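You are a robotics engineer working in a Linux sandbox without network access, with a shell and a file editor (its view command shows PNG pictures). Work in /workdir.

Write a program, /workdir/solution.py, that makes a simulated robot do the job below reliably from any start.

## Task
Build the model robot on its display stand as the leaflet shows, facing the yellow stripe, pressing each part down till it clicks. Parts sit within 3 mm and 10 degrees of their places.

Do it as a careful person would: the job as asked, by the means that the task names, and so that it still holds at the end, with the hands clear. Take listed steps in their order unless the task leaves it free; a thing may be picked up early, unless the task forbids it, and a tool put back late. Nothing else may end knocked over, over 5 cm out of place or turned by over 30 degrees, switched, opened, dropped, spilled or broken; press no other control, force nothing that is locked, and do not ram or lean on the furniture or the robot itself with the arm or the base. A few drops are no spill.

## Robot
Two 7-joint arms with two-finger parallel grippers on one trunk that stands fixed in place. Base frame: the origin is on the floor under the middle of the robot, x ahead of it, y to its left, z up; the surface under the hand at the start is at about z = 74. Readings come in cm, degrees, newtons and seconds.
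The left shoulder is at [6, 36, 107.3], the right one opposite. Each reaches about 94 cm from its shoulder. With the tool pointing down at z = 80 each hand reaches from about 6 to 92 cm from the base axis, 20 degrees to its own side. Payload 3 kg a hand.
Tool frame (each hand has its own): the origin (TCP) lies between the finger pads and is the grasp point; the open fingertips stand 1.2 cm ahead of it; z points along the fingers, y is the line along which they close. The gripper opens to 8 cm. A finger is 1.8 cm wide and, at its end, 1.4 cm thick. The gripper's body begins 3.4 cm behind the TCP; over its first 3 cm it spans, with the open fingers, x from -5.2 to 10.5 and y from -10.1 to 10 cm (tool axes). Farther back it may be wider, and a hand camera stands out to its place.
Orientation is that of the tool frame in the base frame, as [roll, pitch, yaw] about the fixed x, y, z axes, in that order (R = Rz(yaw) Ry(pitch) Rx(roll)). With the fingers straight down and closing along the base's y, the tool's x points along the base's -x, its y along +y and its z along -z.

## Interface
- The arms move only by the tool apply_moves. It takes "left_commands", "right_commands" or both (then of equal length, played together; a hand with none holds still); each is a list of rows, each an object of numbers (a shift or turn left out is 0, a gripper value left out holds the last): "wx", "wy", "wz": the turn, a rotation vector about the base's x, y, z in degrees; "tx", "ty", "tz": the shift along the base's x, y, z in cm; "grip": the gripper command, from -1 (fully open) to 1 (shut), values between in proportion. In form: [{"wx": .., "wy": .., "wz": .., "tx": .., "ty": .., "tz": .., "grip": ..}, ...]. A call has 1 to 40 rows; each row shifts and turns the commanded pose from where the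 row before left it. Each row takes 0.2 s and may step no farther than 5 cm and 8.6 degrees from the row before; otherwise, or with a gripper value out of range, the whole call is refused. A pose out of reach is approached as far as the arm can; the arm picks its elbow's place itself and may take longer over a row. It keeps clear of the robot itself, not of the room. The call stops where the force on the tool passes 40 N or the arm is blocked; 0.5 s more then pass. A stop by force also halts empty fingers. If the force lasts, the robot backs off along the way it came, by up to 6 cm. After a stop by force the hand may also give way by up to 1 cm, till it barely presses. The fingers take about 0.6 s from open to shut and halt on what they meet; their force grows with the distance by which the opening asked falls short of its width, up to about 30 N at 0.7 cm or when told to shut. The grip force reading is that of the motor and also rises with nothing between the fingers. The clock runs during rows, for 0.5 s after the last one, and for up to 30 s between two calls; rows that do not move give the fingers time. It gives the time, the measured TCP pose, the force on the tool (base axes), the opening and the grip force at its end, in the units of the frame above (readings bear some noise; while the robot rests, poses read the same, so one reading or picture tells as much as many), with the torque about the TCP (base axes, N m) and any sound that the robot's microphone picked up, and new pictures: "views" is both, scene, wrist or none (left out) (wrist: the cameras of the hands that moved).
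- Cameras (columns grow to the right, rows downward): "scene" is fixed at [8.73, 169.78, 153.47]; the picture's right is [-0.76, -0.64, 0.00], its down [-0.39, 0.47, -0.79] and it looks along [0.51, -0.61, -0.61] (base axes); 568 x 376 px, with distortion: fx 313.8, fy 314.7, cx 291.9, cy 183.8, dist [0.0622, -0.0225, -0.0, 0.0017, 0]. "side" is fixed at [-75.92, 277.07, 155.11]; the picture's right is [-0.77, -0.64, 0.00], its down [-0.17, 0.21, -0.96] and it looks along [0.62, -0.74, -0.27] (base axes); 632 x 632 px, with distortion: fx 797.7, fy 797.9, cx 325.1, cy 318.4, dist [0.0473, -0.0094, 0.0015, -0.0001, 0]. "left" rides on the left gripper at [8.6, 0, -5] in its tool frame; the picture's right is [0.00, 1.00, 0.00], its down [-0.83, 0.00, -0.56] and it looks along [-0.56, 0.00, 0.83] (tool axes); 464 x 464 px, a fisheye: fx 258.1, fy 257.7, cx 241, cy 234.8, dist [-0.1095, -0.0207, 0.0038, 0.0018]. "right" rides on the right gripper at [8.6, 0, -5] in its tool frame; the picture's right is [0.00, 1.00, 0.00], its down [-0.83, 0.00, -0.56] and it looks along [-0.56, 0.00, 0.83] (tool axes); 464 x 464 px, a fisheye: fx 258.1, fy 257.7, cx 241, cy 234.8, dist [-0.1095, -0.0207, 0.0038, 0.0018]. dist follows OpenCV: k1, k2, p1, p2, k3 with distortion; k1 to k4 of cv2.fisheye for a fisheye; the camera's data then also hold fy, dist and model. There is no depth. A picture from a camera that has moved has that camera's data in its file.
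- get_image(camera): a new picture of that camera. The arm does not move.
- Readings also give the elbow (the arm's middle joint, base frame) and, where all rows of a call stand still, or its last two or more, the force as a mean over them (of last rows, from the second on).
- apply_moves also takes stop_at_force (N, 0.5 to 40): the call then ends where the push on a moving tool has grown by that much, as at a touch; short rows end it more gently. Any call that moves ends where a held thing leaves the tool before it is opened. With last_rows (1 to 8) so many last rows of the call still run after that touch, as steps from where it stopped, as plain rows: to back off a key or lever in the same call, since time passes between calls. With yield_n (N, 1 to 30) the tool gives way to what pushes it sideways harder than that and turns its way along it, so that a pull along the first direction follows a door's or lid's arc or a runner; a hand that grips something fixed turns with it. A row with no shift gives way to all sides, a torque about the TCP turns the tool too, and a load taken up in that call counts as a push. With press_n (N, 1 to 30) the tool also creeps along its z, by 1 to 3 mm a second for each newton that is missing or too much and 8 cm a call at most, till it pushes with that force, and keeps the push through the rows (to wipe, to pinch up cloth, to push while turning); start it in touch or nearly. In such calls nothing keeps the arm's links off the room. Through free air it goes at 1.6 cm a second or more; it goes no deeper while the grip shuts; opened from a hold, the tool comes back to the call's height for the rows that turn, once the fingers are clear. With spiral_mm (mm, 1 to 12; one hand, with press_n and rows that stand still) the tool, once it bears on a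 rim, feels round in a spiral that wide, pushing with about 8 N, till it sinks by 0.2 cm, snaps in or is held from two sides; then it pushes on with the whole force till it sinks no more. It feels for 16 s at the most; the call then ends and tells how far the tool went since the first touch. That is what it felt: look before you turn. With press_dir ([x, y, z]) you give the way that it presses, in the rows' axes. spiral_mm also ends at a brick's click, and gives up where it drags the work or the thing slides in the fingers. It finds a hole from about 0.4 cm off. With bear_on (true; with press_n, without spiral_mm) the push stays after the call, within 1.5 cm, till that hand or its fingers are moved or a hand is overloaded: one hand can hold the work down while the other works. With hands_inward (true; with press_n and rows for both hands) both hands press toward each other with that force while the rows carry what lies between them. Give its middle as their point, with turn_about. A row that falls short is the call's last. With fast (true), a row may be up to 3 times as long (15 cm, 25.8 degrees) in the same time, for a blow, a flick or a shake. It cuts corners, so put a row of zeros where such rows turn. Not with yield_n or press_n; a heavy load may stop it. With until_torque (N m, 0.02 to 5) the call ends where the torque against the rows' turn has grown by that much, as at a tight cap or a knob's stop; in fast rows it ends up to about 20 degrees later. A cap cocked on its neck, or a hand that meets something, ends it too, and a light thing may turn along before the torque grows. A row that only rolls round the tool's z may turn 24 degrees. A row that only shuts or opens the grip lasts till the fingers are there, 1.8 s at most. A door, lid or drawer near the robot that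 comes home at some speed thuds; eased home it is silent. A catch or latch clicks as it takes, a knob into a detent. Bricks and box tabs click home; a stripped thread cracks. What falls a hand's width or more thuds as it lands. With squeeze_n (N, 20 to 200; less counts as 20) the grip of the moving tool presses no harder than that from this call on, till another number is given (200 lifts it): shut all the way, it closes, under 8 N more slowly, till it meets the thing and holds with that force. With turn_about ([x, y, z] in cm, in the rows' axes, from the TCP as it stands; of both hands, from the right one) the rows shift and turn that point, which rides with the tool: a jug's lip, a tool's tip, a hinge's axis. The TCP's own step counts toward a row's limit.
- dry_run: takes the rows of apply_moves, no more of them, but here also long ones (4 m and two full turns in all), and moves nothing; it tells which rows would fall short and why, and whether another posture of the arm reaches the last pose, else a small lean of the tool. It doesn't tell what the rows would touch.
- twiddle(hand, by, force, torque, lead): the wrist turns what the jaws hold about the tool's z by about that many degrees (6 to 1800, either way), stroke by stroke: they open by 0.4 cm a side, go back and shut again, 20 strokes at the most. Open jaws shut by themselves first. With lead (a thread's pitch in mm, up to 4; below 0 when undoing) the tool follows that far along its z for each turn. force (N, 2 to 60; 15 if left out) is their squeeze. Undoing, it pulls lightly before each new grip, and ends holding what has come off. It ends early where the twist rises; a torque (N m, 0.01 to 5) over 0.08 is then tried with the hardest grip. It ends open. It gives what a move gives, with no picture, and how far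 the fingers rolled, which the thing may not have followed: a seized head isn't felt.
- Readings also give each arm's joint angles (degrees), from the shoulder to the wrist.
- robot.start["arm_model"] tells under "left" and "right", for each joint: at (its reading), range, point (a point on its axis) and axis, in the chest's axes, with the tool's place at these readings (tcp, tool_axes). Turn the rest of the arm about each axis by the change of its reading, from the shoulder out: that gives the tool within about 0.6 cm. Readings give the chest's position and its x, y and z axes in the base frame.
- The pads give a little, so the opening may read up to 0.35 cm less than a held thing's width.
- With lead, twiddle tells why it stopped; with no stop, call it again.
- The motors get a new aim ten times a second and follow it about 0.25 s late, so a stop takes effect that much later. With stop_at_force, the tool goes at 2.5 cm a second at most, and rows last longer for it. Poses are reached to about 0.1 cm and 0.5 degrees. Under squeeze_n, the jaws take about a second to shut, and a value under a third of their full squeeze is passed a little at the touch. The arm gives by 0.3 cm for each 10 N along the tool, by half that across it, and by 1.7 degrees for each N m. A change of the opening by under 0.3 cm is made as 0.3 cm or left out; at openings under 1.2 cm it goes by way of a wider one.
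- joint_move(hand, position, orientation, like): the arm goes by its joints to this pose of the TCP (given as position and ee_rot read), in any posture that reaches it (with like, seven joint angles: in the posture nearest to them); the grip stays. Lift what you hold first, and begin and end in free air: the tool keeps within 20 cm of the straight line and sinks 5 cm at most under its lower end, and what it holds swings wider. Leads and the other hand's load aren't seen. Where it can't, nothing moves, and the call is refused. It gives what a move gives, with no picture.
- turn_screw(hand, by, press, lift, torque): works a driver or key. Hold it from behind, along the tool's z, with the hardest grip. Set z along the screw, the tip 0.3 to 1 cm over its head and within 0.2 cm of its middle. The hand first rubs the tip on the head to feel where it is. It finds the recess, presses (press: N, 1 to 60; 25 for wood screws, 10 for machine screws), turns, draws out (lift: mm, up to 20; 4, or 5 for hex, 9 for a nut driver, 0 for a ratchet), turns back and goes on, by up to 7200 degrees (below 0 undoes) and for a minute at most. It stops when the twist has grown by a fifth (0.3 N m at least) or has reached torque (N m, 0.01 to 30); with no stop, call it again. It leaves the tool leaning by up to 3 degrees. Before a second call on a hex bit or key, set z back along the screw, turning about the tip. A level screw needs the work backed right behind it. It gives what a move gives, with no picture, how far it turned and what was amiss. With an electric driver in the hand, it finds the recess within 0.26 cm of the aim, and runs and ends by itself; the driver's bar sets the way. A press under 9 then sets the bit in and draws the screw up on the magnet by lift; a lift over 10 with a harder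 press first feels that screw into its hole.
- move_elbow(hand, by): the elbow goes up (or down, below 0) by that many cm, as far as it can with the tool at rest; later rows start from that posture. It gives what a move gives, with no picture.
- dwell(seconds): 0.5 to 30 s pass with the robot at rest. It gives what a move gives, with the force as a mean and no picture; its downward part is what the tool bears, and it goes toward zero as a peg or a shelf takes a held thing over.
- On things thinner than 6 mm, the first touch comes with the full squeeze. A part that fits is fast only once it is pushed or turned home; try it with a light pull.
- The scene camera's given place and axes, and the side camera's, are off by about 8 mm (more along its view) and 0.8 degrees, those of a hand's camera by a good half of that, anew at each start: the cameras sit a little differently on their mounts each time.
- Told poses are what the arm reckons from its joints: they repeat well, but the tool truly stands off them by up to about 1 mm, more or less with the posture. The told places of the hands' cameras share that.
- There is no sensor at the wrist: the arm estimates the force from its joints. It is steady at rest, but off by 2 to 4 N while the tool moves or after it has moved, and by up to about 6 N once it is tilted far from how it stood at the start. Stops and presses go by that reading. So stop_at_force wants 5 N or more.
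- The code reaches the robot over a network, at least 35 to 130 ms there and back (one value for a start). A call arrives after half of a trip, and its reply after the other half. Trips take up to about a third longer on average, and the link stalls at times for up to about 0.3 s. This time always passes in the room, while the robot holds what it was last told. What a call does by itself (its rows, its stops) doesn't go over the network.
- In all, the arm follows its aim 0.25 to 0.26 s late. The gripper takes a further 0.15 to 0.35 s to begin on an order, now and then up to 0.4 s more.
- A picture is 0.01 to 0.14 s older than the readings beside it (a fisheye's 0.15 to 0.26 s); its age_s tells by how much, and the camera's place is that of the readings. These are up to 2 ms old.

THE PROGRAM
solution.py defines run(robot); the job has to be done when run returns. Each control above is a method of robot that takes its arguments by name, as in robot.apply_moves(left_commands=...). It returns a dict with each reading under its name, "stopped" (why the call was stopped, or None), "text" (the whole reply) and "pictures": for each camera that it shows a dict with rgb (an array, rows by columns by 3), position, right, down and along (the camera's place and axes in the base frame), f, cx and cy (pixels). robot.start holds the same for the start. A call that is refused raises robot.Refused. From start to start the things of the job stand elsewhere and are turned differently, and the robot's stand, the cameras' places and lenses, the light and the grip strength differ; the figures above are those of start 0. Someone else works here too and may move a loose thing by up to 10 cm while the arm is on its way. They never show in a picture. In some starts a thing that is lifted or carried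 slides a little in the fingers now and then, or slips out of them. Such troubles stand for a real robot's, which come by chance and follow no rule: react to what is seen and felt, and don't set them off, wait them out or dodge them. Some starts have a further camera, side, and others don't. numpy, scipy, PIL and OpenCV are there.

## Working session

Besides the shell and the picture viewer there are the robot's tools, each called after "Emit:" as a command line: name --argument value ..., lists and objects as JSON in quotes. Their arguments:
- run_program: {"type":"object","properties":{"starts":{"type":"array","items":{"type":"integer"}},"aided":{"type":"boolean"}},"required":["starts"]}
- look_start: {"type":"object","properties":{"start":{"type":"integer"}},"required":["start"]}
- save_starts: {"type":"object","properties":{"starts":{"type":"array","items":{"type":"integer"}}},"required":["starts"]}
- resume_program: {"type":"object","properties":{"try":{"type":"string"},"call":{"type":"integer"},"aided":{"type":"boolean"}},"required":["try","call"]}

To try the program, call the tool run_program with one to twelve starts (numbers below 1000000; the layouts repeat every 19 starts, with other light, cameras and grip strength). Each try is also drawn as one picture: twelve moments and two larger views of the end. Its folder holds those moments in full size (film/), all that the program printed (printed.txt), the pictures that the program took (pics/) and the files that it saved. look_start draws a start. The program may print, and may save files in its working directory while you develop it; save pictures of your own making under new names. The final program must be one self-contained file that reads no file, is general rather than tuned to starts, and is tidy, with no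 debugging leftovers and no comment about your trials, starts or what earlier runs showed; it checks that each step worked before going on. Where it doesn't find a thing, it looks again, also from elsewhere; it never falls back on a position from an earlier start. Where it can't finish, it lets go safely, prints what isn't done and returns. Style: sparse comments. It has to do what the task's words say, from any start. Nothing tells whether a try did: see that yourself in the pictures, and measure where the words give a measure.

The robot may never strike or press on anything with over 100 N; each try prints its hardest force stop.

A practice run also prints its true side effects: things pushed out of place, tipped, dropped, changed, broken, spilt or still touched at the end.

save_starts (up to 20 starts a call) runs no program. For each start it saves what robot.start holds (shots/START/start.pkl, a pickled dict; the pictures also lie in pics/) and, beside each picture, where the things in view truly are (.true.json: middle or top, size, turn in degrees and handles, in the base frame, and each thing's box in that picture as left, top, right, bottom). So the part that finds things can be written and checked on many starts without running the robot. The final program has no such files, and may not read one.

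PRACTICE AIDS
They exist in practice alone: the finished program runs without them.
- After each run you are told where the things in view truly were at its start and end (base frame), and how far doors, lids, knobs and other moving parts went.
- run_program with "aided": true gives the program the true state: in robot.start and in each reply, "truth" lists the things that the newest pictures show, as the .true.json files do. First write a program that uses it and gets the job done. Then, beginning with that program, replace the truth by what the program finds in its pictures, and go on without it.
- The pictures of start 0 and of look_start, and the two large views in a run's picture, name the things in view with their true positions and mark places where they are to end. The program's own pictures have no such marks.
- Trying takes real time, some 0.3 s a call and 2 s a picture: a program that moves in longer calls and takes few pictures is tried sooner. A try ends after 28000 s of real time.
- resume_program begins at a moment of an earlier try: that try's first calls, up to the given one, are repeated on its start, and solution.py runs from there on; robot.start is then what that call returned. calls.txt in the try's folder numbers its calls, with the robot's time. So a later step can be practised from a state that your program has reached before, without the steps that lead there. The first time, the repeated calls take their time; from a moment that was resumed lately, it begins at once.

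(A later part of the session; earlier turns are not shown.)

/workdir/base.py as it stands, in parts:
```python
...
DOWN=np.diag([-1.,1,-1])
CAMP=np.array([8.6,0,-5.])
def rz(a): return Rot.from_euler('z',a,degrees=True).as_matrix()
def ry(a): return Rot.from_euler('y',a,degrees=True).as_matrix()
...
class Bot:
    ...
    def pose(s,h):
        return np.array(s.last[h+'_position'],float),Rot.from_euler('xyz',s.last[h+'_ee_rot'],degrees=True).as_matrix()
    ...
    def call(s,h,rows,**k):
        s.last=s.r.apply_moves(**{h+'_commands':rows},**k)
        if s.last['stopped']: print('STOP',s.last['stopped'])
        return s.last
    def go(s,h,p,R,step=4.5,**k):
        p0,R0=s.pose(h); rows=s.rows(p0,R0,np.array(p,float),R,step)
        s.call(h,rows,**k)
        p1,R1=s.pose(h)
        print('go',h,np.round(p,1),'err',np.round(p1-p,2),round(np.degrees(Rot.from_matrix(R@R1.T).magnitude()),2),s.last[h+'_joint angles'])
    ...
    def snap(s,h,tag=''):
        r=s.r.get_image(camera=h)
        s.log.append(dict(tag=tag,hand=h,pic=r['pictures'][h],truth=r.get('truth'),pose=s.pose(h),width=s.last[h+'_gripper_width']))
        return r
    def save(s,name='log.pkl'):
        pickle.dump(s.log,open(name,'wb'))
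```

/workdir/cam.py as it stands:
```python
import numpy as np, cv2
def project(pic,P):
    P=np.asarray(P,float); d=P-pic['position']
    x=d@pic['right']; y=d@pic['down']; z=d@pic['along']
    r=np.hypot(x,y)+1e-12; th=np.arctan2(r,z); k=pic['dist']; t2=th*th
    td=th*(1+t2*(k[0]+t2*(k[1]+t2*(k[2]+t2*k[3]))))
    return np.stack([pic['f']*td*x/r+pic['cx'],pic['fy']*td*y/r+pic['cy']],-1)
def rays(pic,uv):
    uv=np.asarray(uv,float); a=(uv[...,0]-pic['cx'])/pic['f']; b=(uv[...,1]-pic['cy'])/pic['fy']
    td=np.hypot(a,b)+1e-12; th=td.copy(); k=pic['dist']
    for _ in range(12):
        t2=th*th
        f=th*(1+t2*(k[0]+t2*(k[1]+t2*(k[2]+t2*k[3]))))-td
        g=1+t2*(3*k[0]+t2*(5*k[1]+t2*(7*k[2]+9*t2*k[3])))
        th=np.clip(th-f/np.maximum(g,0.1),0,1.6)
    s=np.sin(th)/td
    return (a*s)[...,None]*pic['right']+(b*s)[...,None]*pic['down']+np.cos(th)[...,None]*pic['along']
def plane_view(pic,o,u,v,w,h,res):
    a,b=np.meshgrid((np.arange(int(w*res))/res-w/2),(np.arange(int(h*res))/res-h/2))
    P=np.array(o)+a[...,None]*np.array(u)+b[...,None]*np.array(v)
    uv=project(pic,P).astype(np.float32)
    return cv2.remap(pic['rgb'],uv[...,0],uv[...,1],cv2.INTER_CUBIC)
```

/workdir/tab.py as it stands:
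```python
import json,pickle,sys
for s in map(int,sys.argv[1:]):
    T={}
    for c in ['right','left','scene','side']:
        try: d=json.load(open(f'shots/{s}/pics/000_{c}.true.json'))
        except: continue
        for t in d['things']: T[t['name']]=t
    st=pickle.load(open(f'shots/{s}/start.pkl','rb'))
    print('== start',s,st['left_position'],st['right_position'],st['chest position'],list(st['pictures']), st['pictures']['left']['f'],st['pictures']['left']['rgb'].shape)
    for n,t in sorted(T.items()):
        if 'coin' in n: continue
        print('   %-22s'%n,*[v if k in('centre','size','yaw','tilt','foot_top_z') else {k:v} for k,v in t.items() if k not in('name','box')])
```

View /workdir/v/a.png

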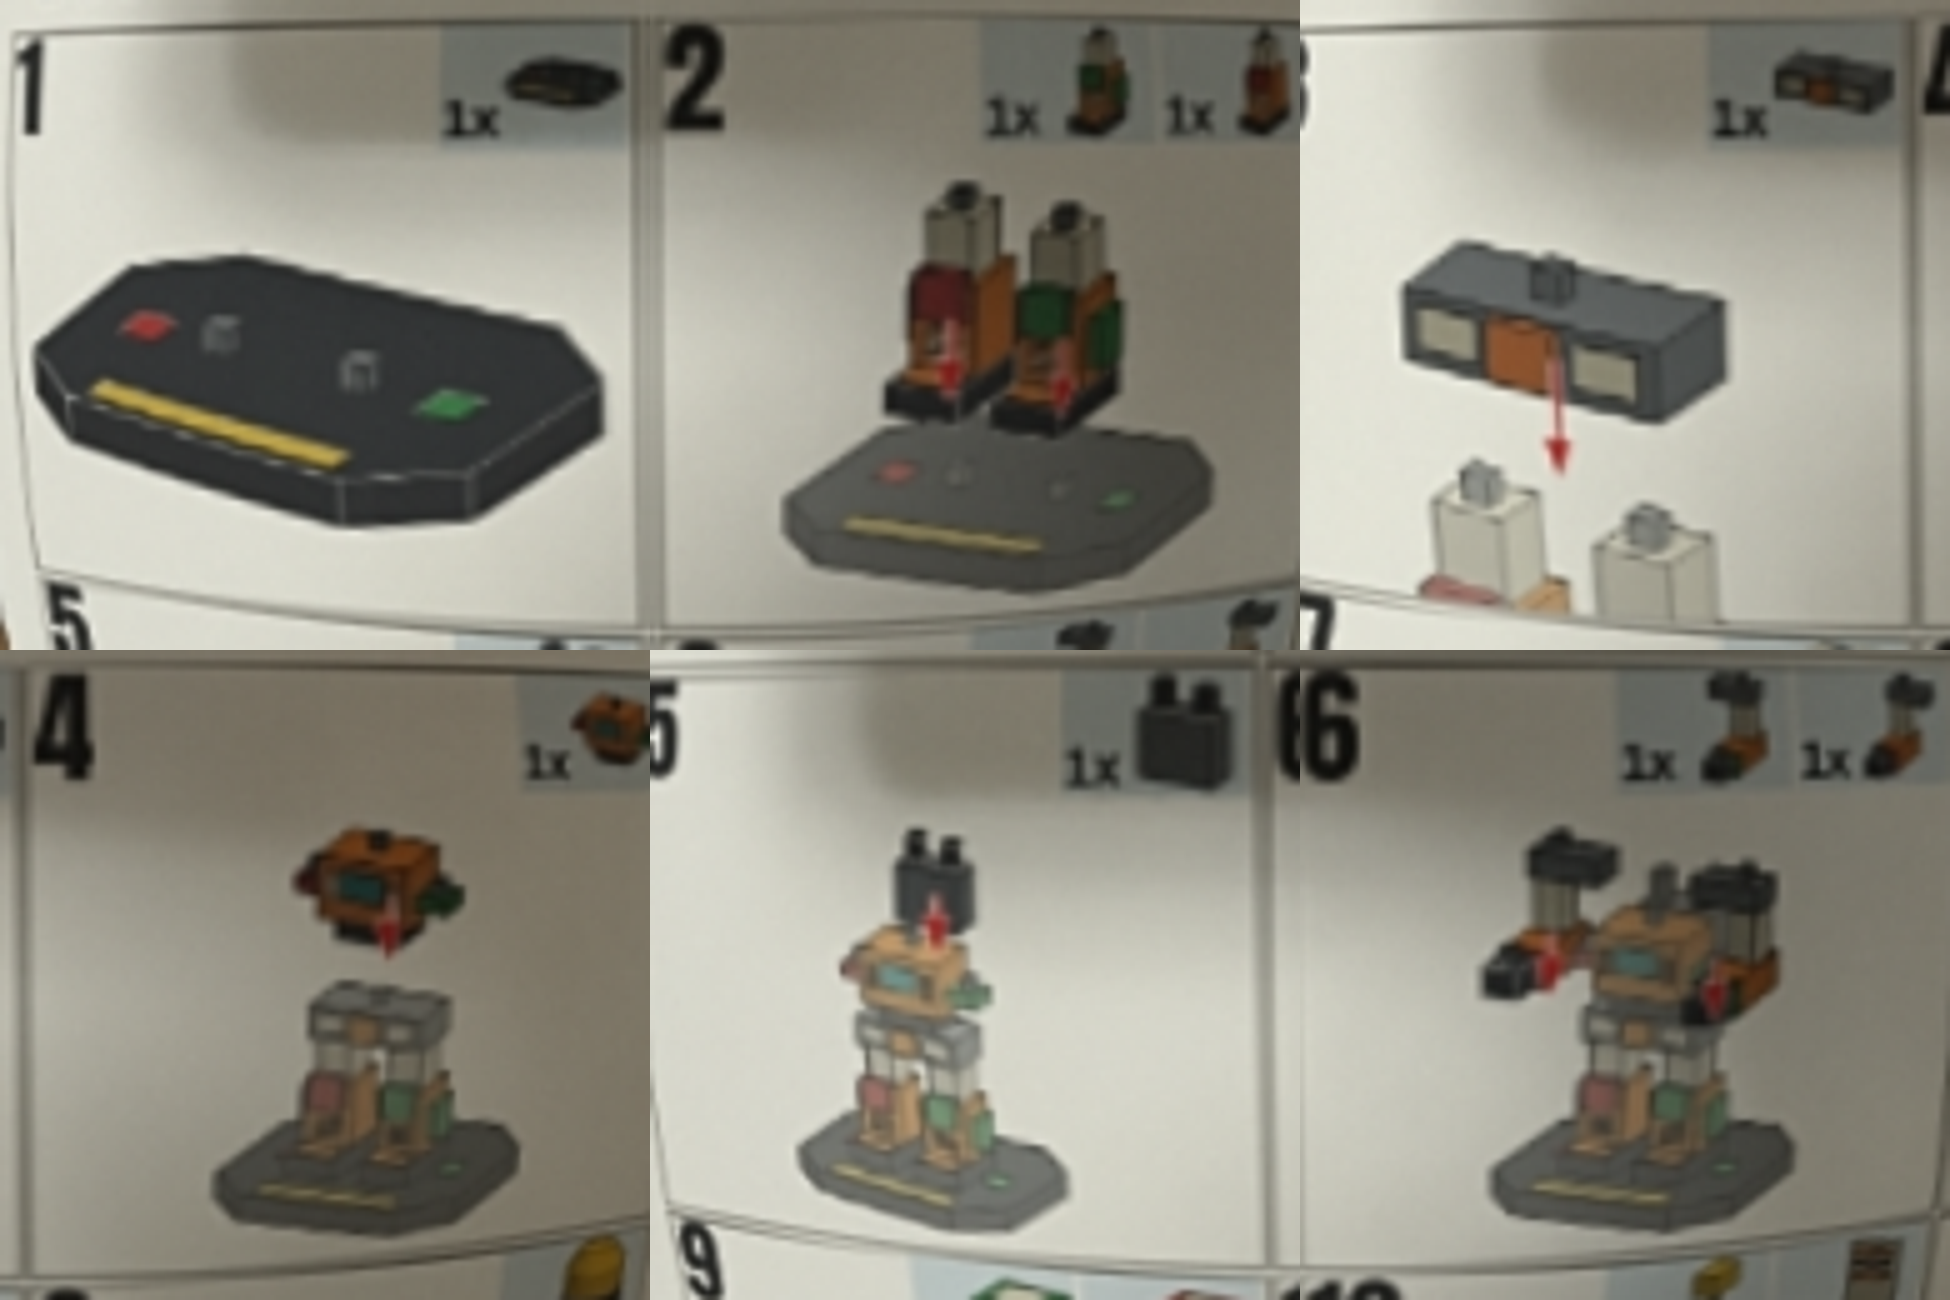

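View /workdir/v/b.png

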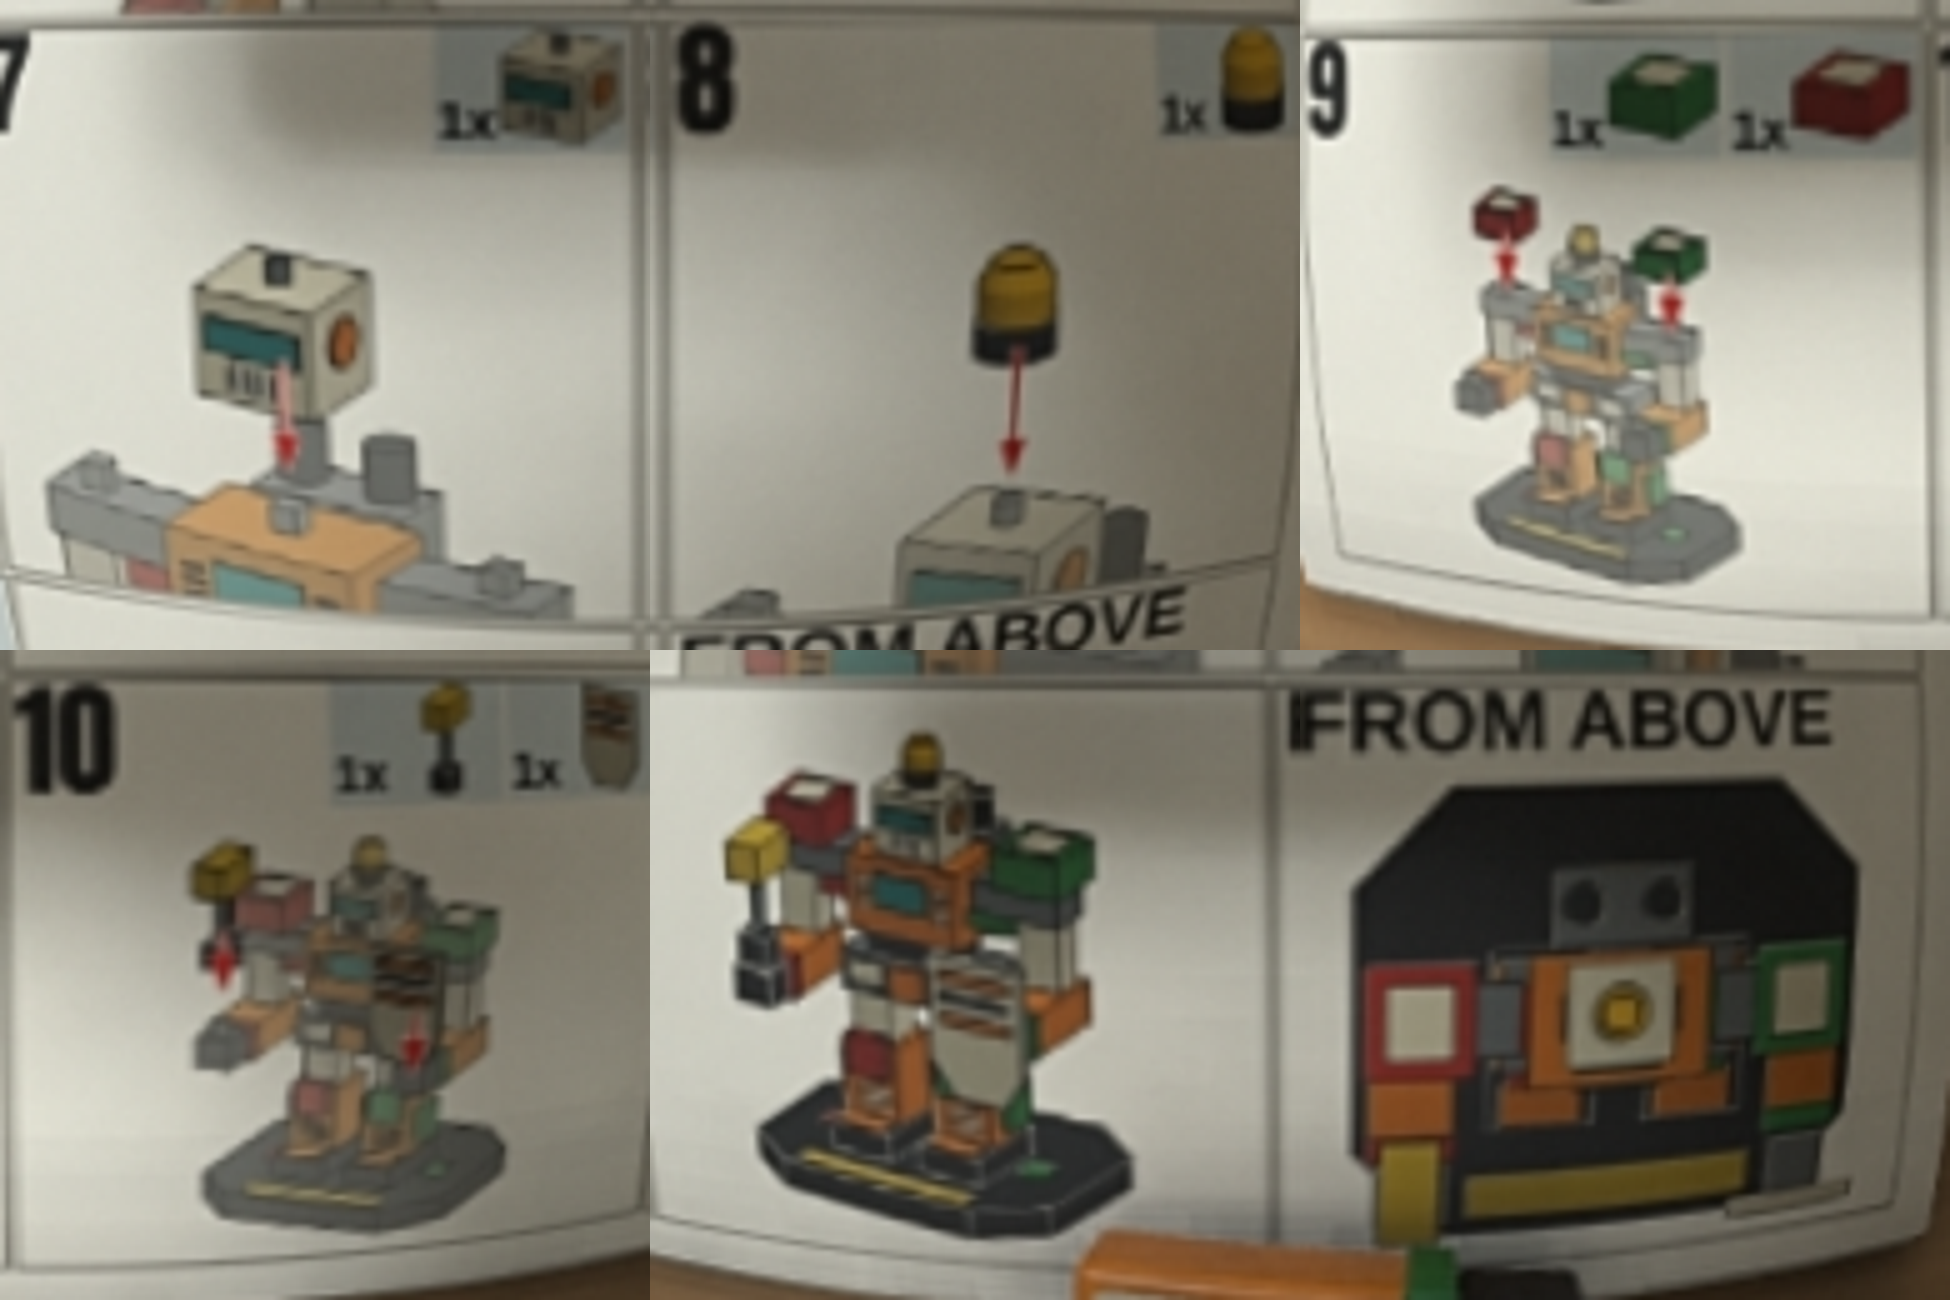

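```bash
cd /workdir
cat base.py > solution.py; cat >> solution.py <<'E'

def view(b,h,target,yaw,pitch,dist,off=0,tag=''):
    R=rz(yaw)@ry(-pitch)@DOWN
    a=np.radians(34.3-off)
    d=R@np.array([-np.sin(a),0,np.cos(a)])
    p=np.array(target)-d*dist-R@CAMP
    p0,R0=b.pose(h)
    rows=b.rows(p0,R0,p,R)+[{}]*3
    b.call(h,rows)
    b.snap(h,tag)

def run(robot):
    b=Bot(robot)
    T={t['name']:t for t in robot.start['truth']}
    b.go('right',[45,-45,105],DOWN)
    for h,names,yaws in (('left',['stand','red trimmed leg','robot waist','robot chest','robot backpack','red trimmed arm','red shoulder guard'],(0,-70,0,70)),
                    ('right',['stand','green trimmed leg','robot head','robot mallet','robot shield','yellow beacon','green trimmed arm','green shoulder guard'],(0,-70,0,70))):
        for n in names:
            c=np.array(T[n]['centre']) if n!='stand' else np.array([67,0,76.])
            for k,yaw in enumerate(yaws):
                if n=='stand':
                    view(b,h,c,yaw*(1 if h=='left' else -1)*(0.5 if h=='right' else 1),0 if k else -30,22,0,n)
                elif h=='right' and c[0]>60:
                    view(b,h,c,yaw*0.4,0 if k else -20,14,0 if k else 14,n)
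                else:
                    view(b,h,c,yaw,0 if k else -20,14,0 if k else 14,n)
        b.go(h,[45,45 if h=='left' else -45,105],DOWN)
    b.save()
E
```

```text
(no output)
```

Emit:
run_program --starts '[9]' --aided true

```text
start 9: the program ran to its end; ended at 179 s after 123 calls; force stops 0; side effects: none; picture: runs/004_start9/film.png
truly, at the start (base frame, cm): red trimmed leg middle [53.1, 15.3, 76.4], turned 1.0 degrees; green trimmed leg middle [53.7, -12.2, 76.3], turned -134.0 degrees; robot waist middle [54.2, 25.5, 76.0], turned 179.0 degrees; robot chest middle [63.5, 26.0, 77.3], turned 96.0 degrees; robot backpack middle [54.9, 38.9, 75.8], turned -12.0 degrees; red trimmed arm middle [48.8, 6.2, 76.1], turned 177.0 degrees; red shoulder guard middle [51.9, 30.7, 75.6], turned 41.0 degrees; green trimmed arm middle [62.1, -44.6, 75.9], turned -122.0 degrees; green shoulder guard middle [70.1, -15.2, 75.6], turned -82.0 degrees; robot head middle [52.7, -39.0, 76.4], turned 4.0 degrees; yellow beacon middle [57.1, -23.8, 75.5], turned -49.0 degrees; robot shield middle [70.7, -26.3, 75.9], turned 137.0 degrees; robot mallet middle [63.0, -22.5, 75.6], turned -34.0 degrees; robot leaflet middle [87.9, -23.0, 87.3], turned -90.0 degrees; blue craft board middle [63.5, 0.0, 76.2], turned -90.0 degrees; display stand middle [67.0, 0.0, 75.8], turned -90.0 degrees
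truly, at the end (base frame, cm): red trimmed leg middle [53.1, 15.3, 76.4], turned 1.0 degrees; green trimmed leg middle [53.7, -12.2, 76.3], turned -134.0 degrees; robot waist middle [54.2, 25.5, 76.0], turned 179.0 degrees; robot chest middle [63.5, 26.0, 77.3], turned 96.0 degrees; robot backpack middle [54.9, 38.9, 75.8], turned -12.0 degrees; red trimmed arm middle [48.8, 6.2, 76.1], turned 177.0 degrees; red shoulder guard middle [51.9, 30.7, 75.6], turned 41.0 degrees; green trimmed arm middle [62.1, -44.6, 75.9], turned -122.0 degrees; green shoulder guard middle [70.1, -15.2, 75.6], turned -83.0 degrees; robot head middle [52.7, -39.0, 76.4], turned 4.0 degrees; yellow beacon middle [57.1, -23.8, 75.6], turned -49.0 degrees; robot shield middle [67.8, -33.4, 75.9], turned 137.0 degrees; robot mallet middle [63.0, -22.5, 75.6], turned -34.0 degrees; spares drawer middle [63.1, -70.4, 102.4], slid to 0.0 (shut 0.0, open 9.5); washers drawer middle [63.1, -70.4, 108.3], slid to 0.0 (shut 0.0, open 9.5); cells drawer middle [63.1, -70.4, 114.2], slid to -0.0 (shut 0.0, open 9.5)
truly, parts that move: spares drawer slides from 0 (shut) to 95 (open) mm: 0 at the start, 0 to 0 on the way, 0 at the end; washers drawer slides from 0 (shut) to 95 (open) mm: 0 at the start, 0 to 0 on the way, 0 at the end; cells drawer slides from 0 (shut) to 95 (open) mm: -0 at the start, -0 to -0 on the way, -0 at the end; calculator plus button slides from 0 (shut) to 2 (open) mm: -0 at the start, -0 to -0 on the way, -0 at the end; calculator zero button slides from 0 (shut) to 2 (open) mm: -0 at the start, -0 to -0 on the way, -0 at the end; calculator equals button slides from 0 (shut) to 2 (open) mm: -0 at the start, -0 to -0 on the way, -0 at the end; calculator clear button slides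 from 0 (shut) to 2 (open) mm: -0 at the start, -0 to -0 on the way, -0 at the end; left pencil drawer slides from 0 (shut) to 300 (open) mm: 0 at the start, 0 to 0 on the way, 0 at the end
go right [ 45 -45 105] err [-0.04  0.02  0.01] 0.1 [-4.7, -24.7, -7.9, 147.1, -3.8, 57.5, -9.9]
go left [ 45  45 105] err [0.14 0.03 0.  ] 0.25 [10.7, -26.1, -22.6, 146.6, -11.6, 58.3, -3.6]
go right [ 45 -45 105] err [0.01 0.06 0.01] 0.41 [-12.1, -24.4, -0.8, 147.0, -0.4, 57.5, -13.0]
```

```bash
cd /workdir; python3 -c "
import pickle,numpy as np
from PIL import Image
from cam import *
L=pickle.load(open('runs/004_start9/log.pkl','rb'))
ims=[np.rot90(l['pic']['rgb'],2) for l in L]
Image.fromarray(np.vstack([np.hstack(ims[i*4:i*4+4]) for i in (0,7)])).save('v/a.png')
a=plane_view(L[0]['pic'],[63.5,0,74.8],[0,-1,0],[-1,0,0],60,30,30)
Image.fromarray(a).save('v/b.png')
"
```

```text
(no output)
```

View /workdir/v/a.png

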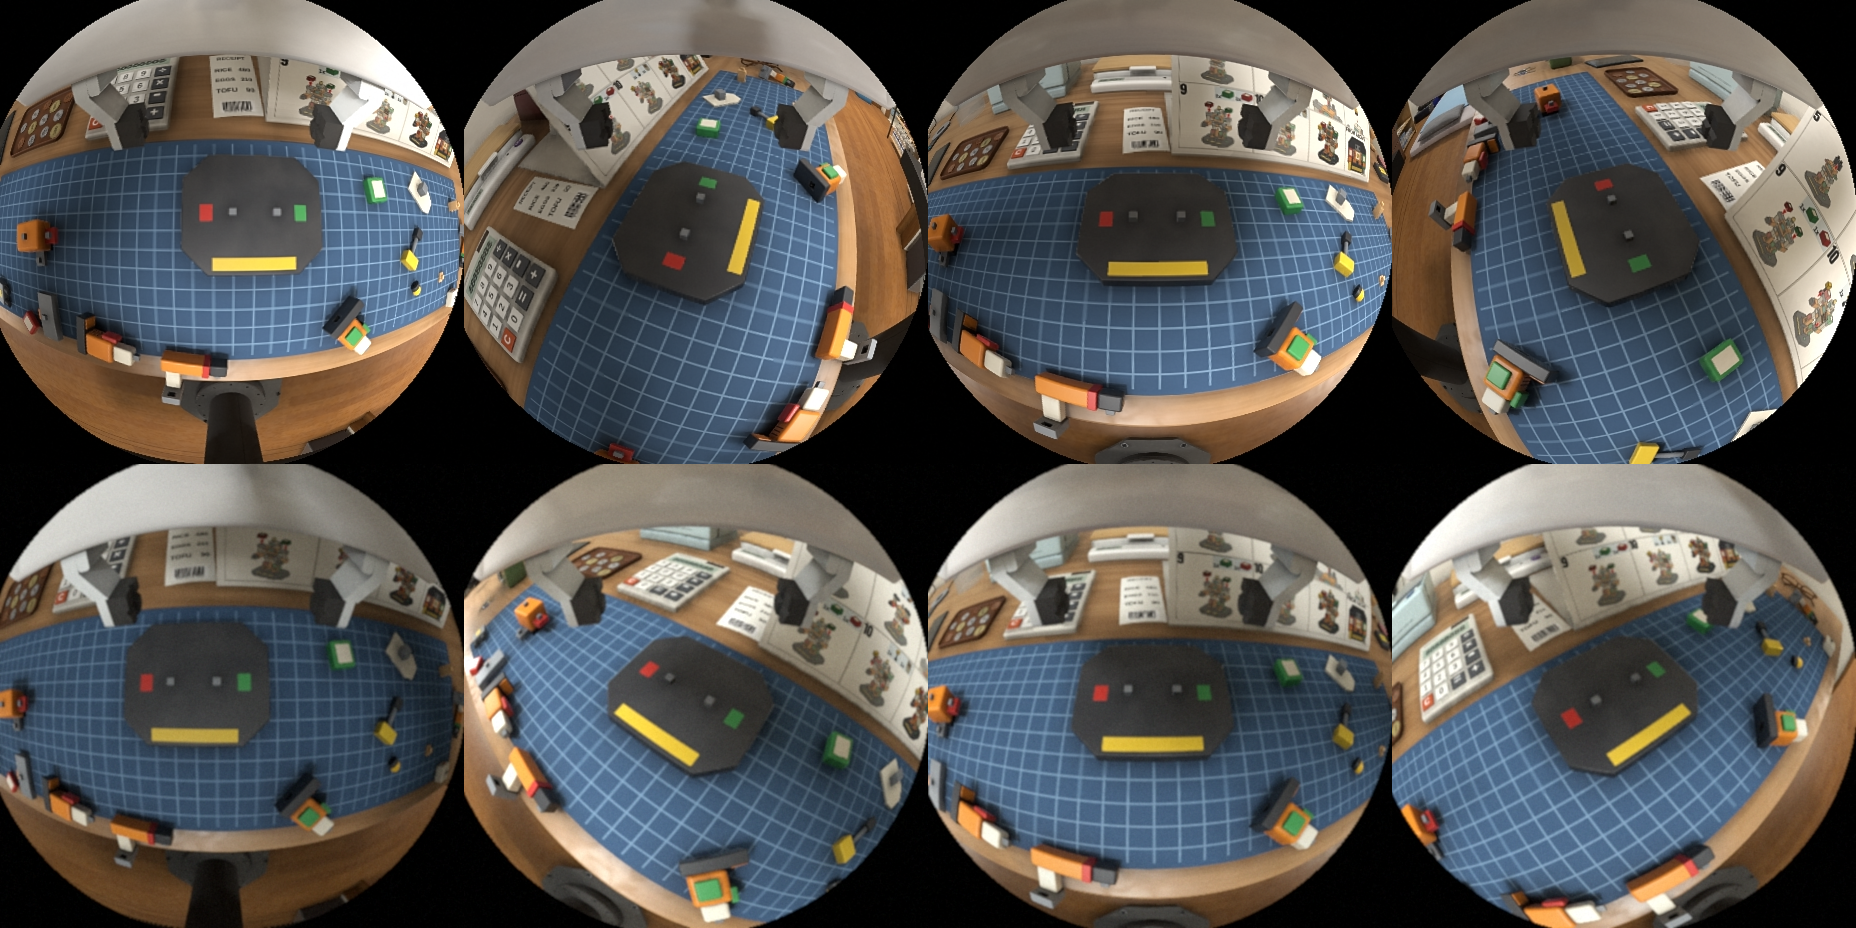

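View /workdir/v/b.png

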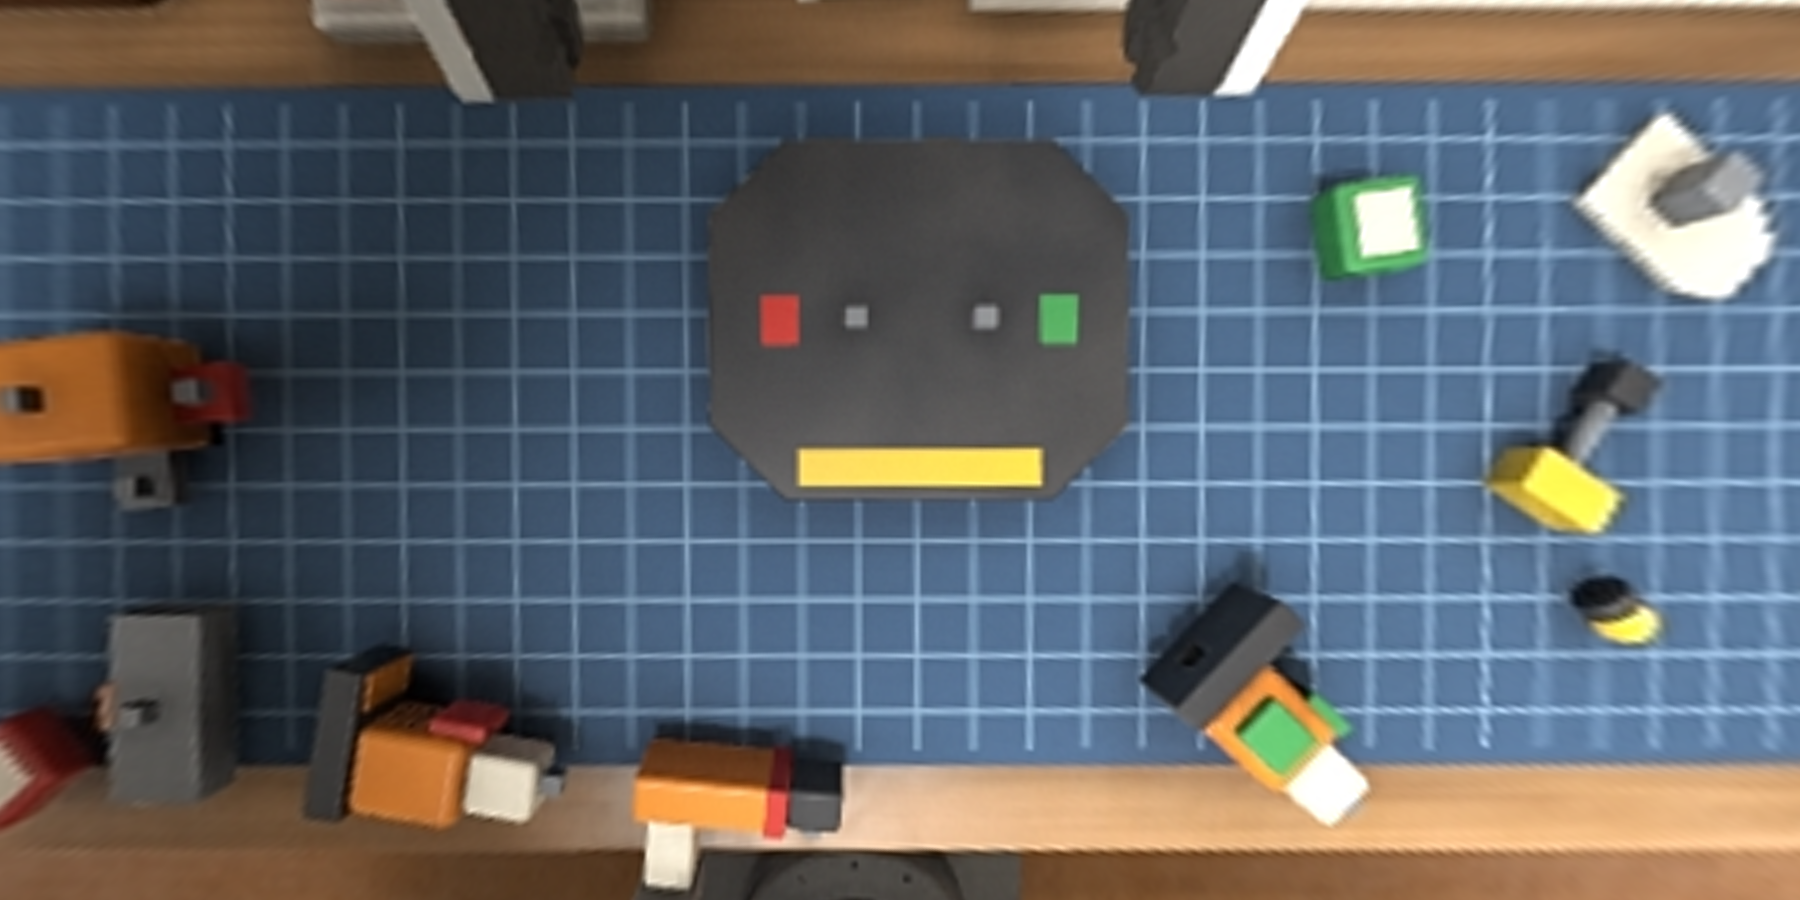

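```bash
cd /workdir; cat > show.py <<'E'
import pickle,numpy as np,cv2
from PIL import Image
from cam import *
def crop(pic,c,size=10,px=480):
    c=np.array(c,float); d=c-pic['position']; d/=np.linalg.norm(d)
    u=np.cross(d,[0,0,1.]); 
    if np.linalg.norm(u)<0.3: u=-pic['right']; u=u-d*(u@d)
    u/=np.linalg.norm(u); v=np.cross(d,u)
    return plane_view(pic,c,u,v,size,size,px/size)
def sheet(ims,n,name):
    while len(ims)%n: ims=ims+[np.zeros_like(ims[0])]
    Image.fromarray(np.vstack([np.hstack(ims[i:i+n]) for i in range(0,len(ims),n)])).save(name)
E
python3 -c "
from show import *
L=pickle.load(open('runs/004_start9/log.pkl','rb'))
ims=[]
for l in L:
    if l['tag']=='stand': continue
    T={t['name']:t for t in l['truth']}
    c=T[l['tag']]['centre'] if l['tag'] in T else [70,-26,76]
    ims.append(crop(l['pic'],c,10,400))
sheet(ims[:16],4,'v/a.png'); sheet(ims[16:32],4,'v/b.png'); sheet(ims[32:],4,'v/c.png')
"
```

```text
(no output)
```

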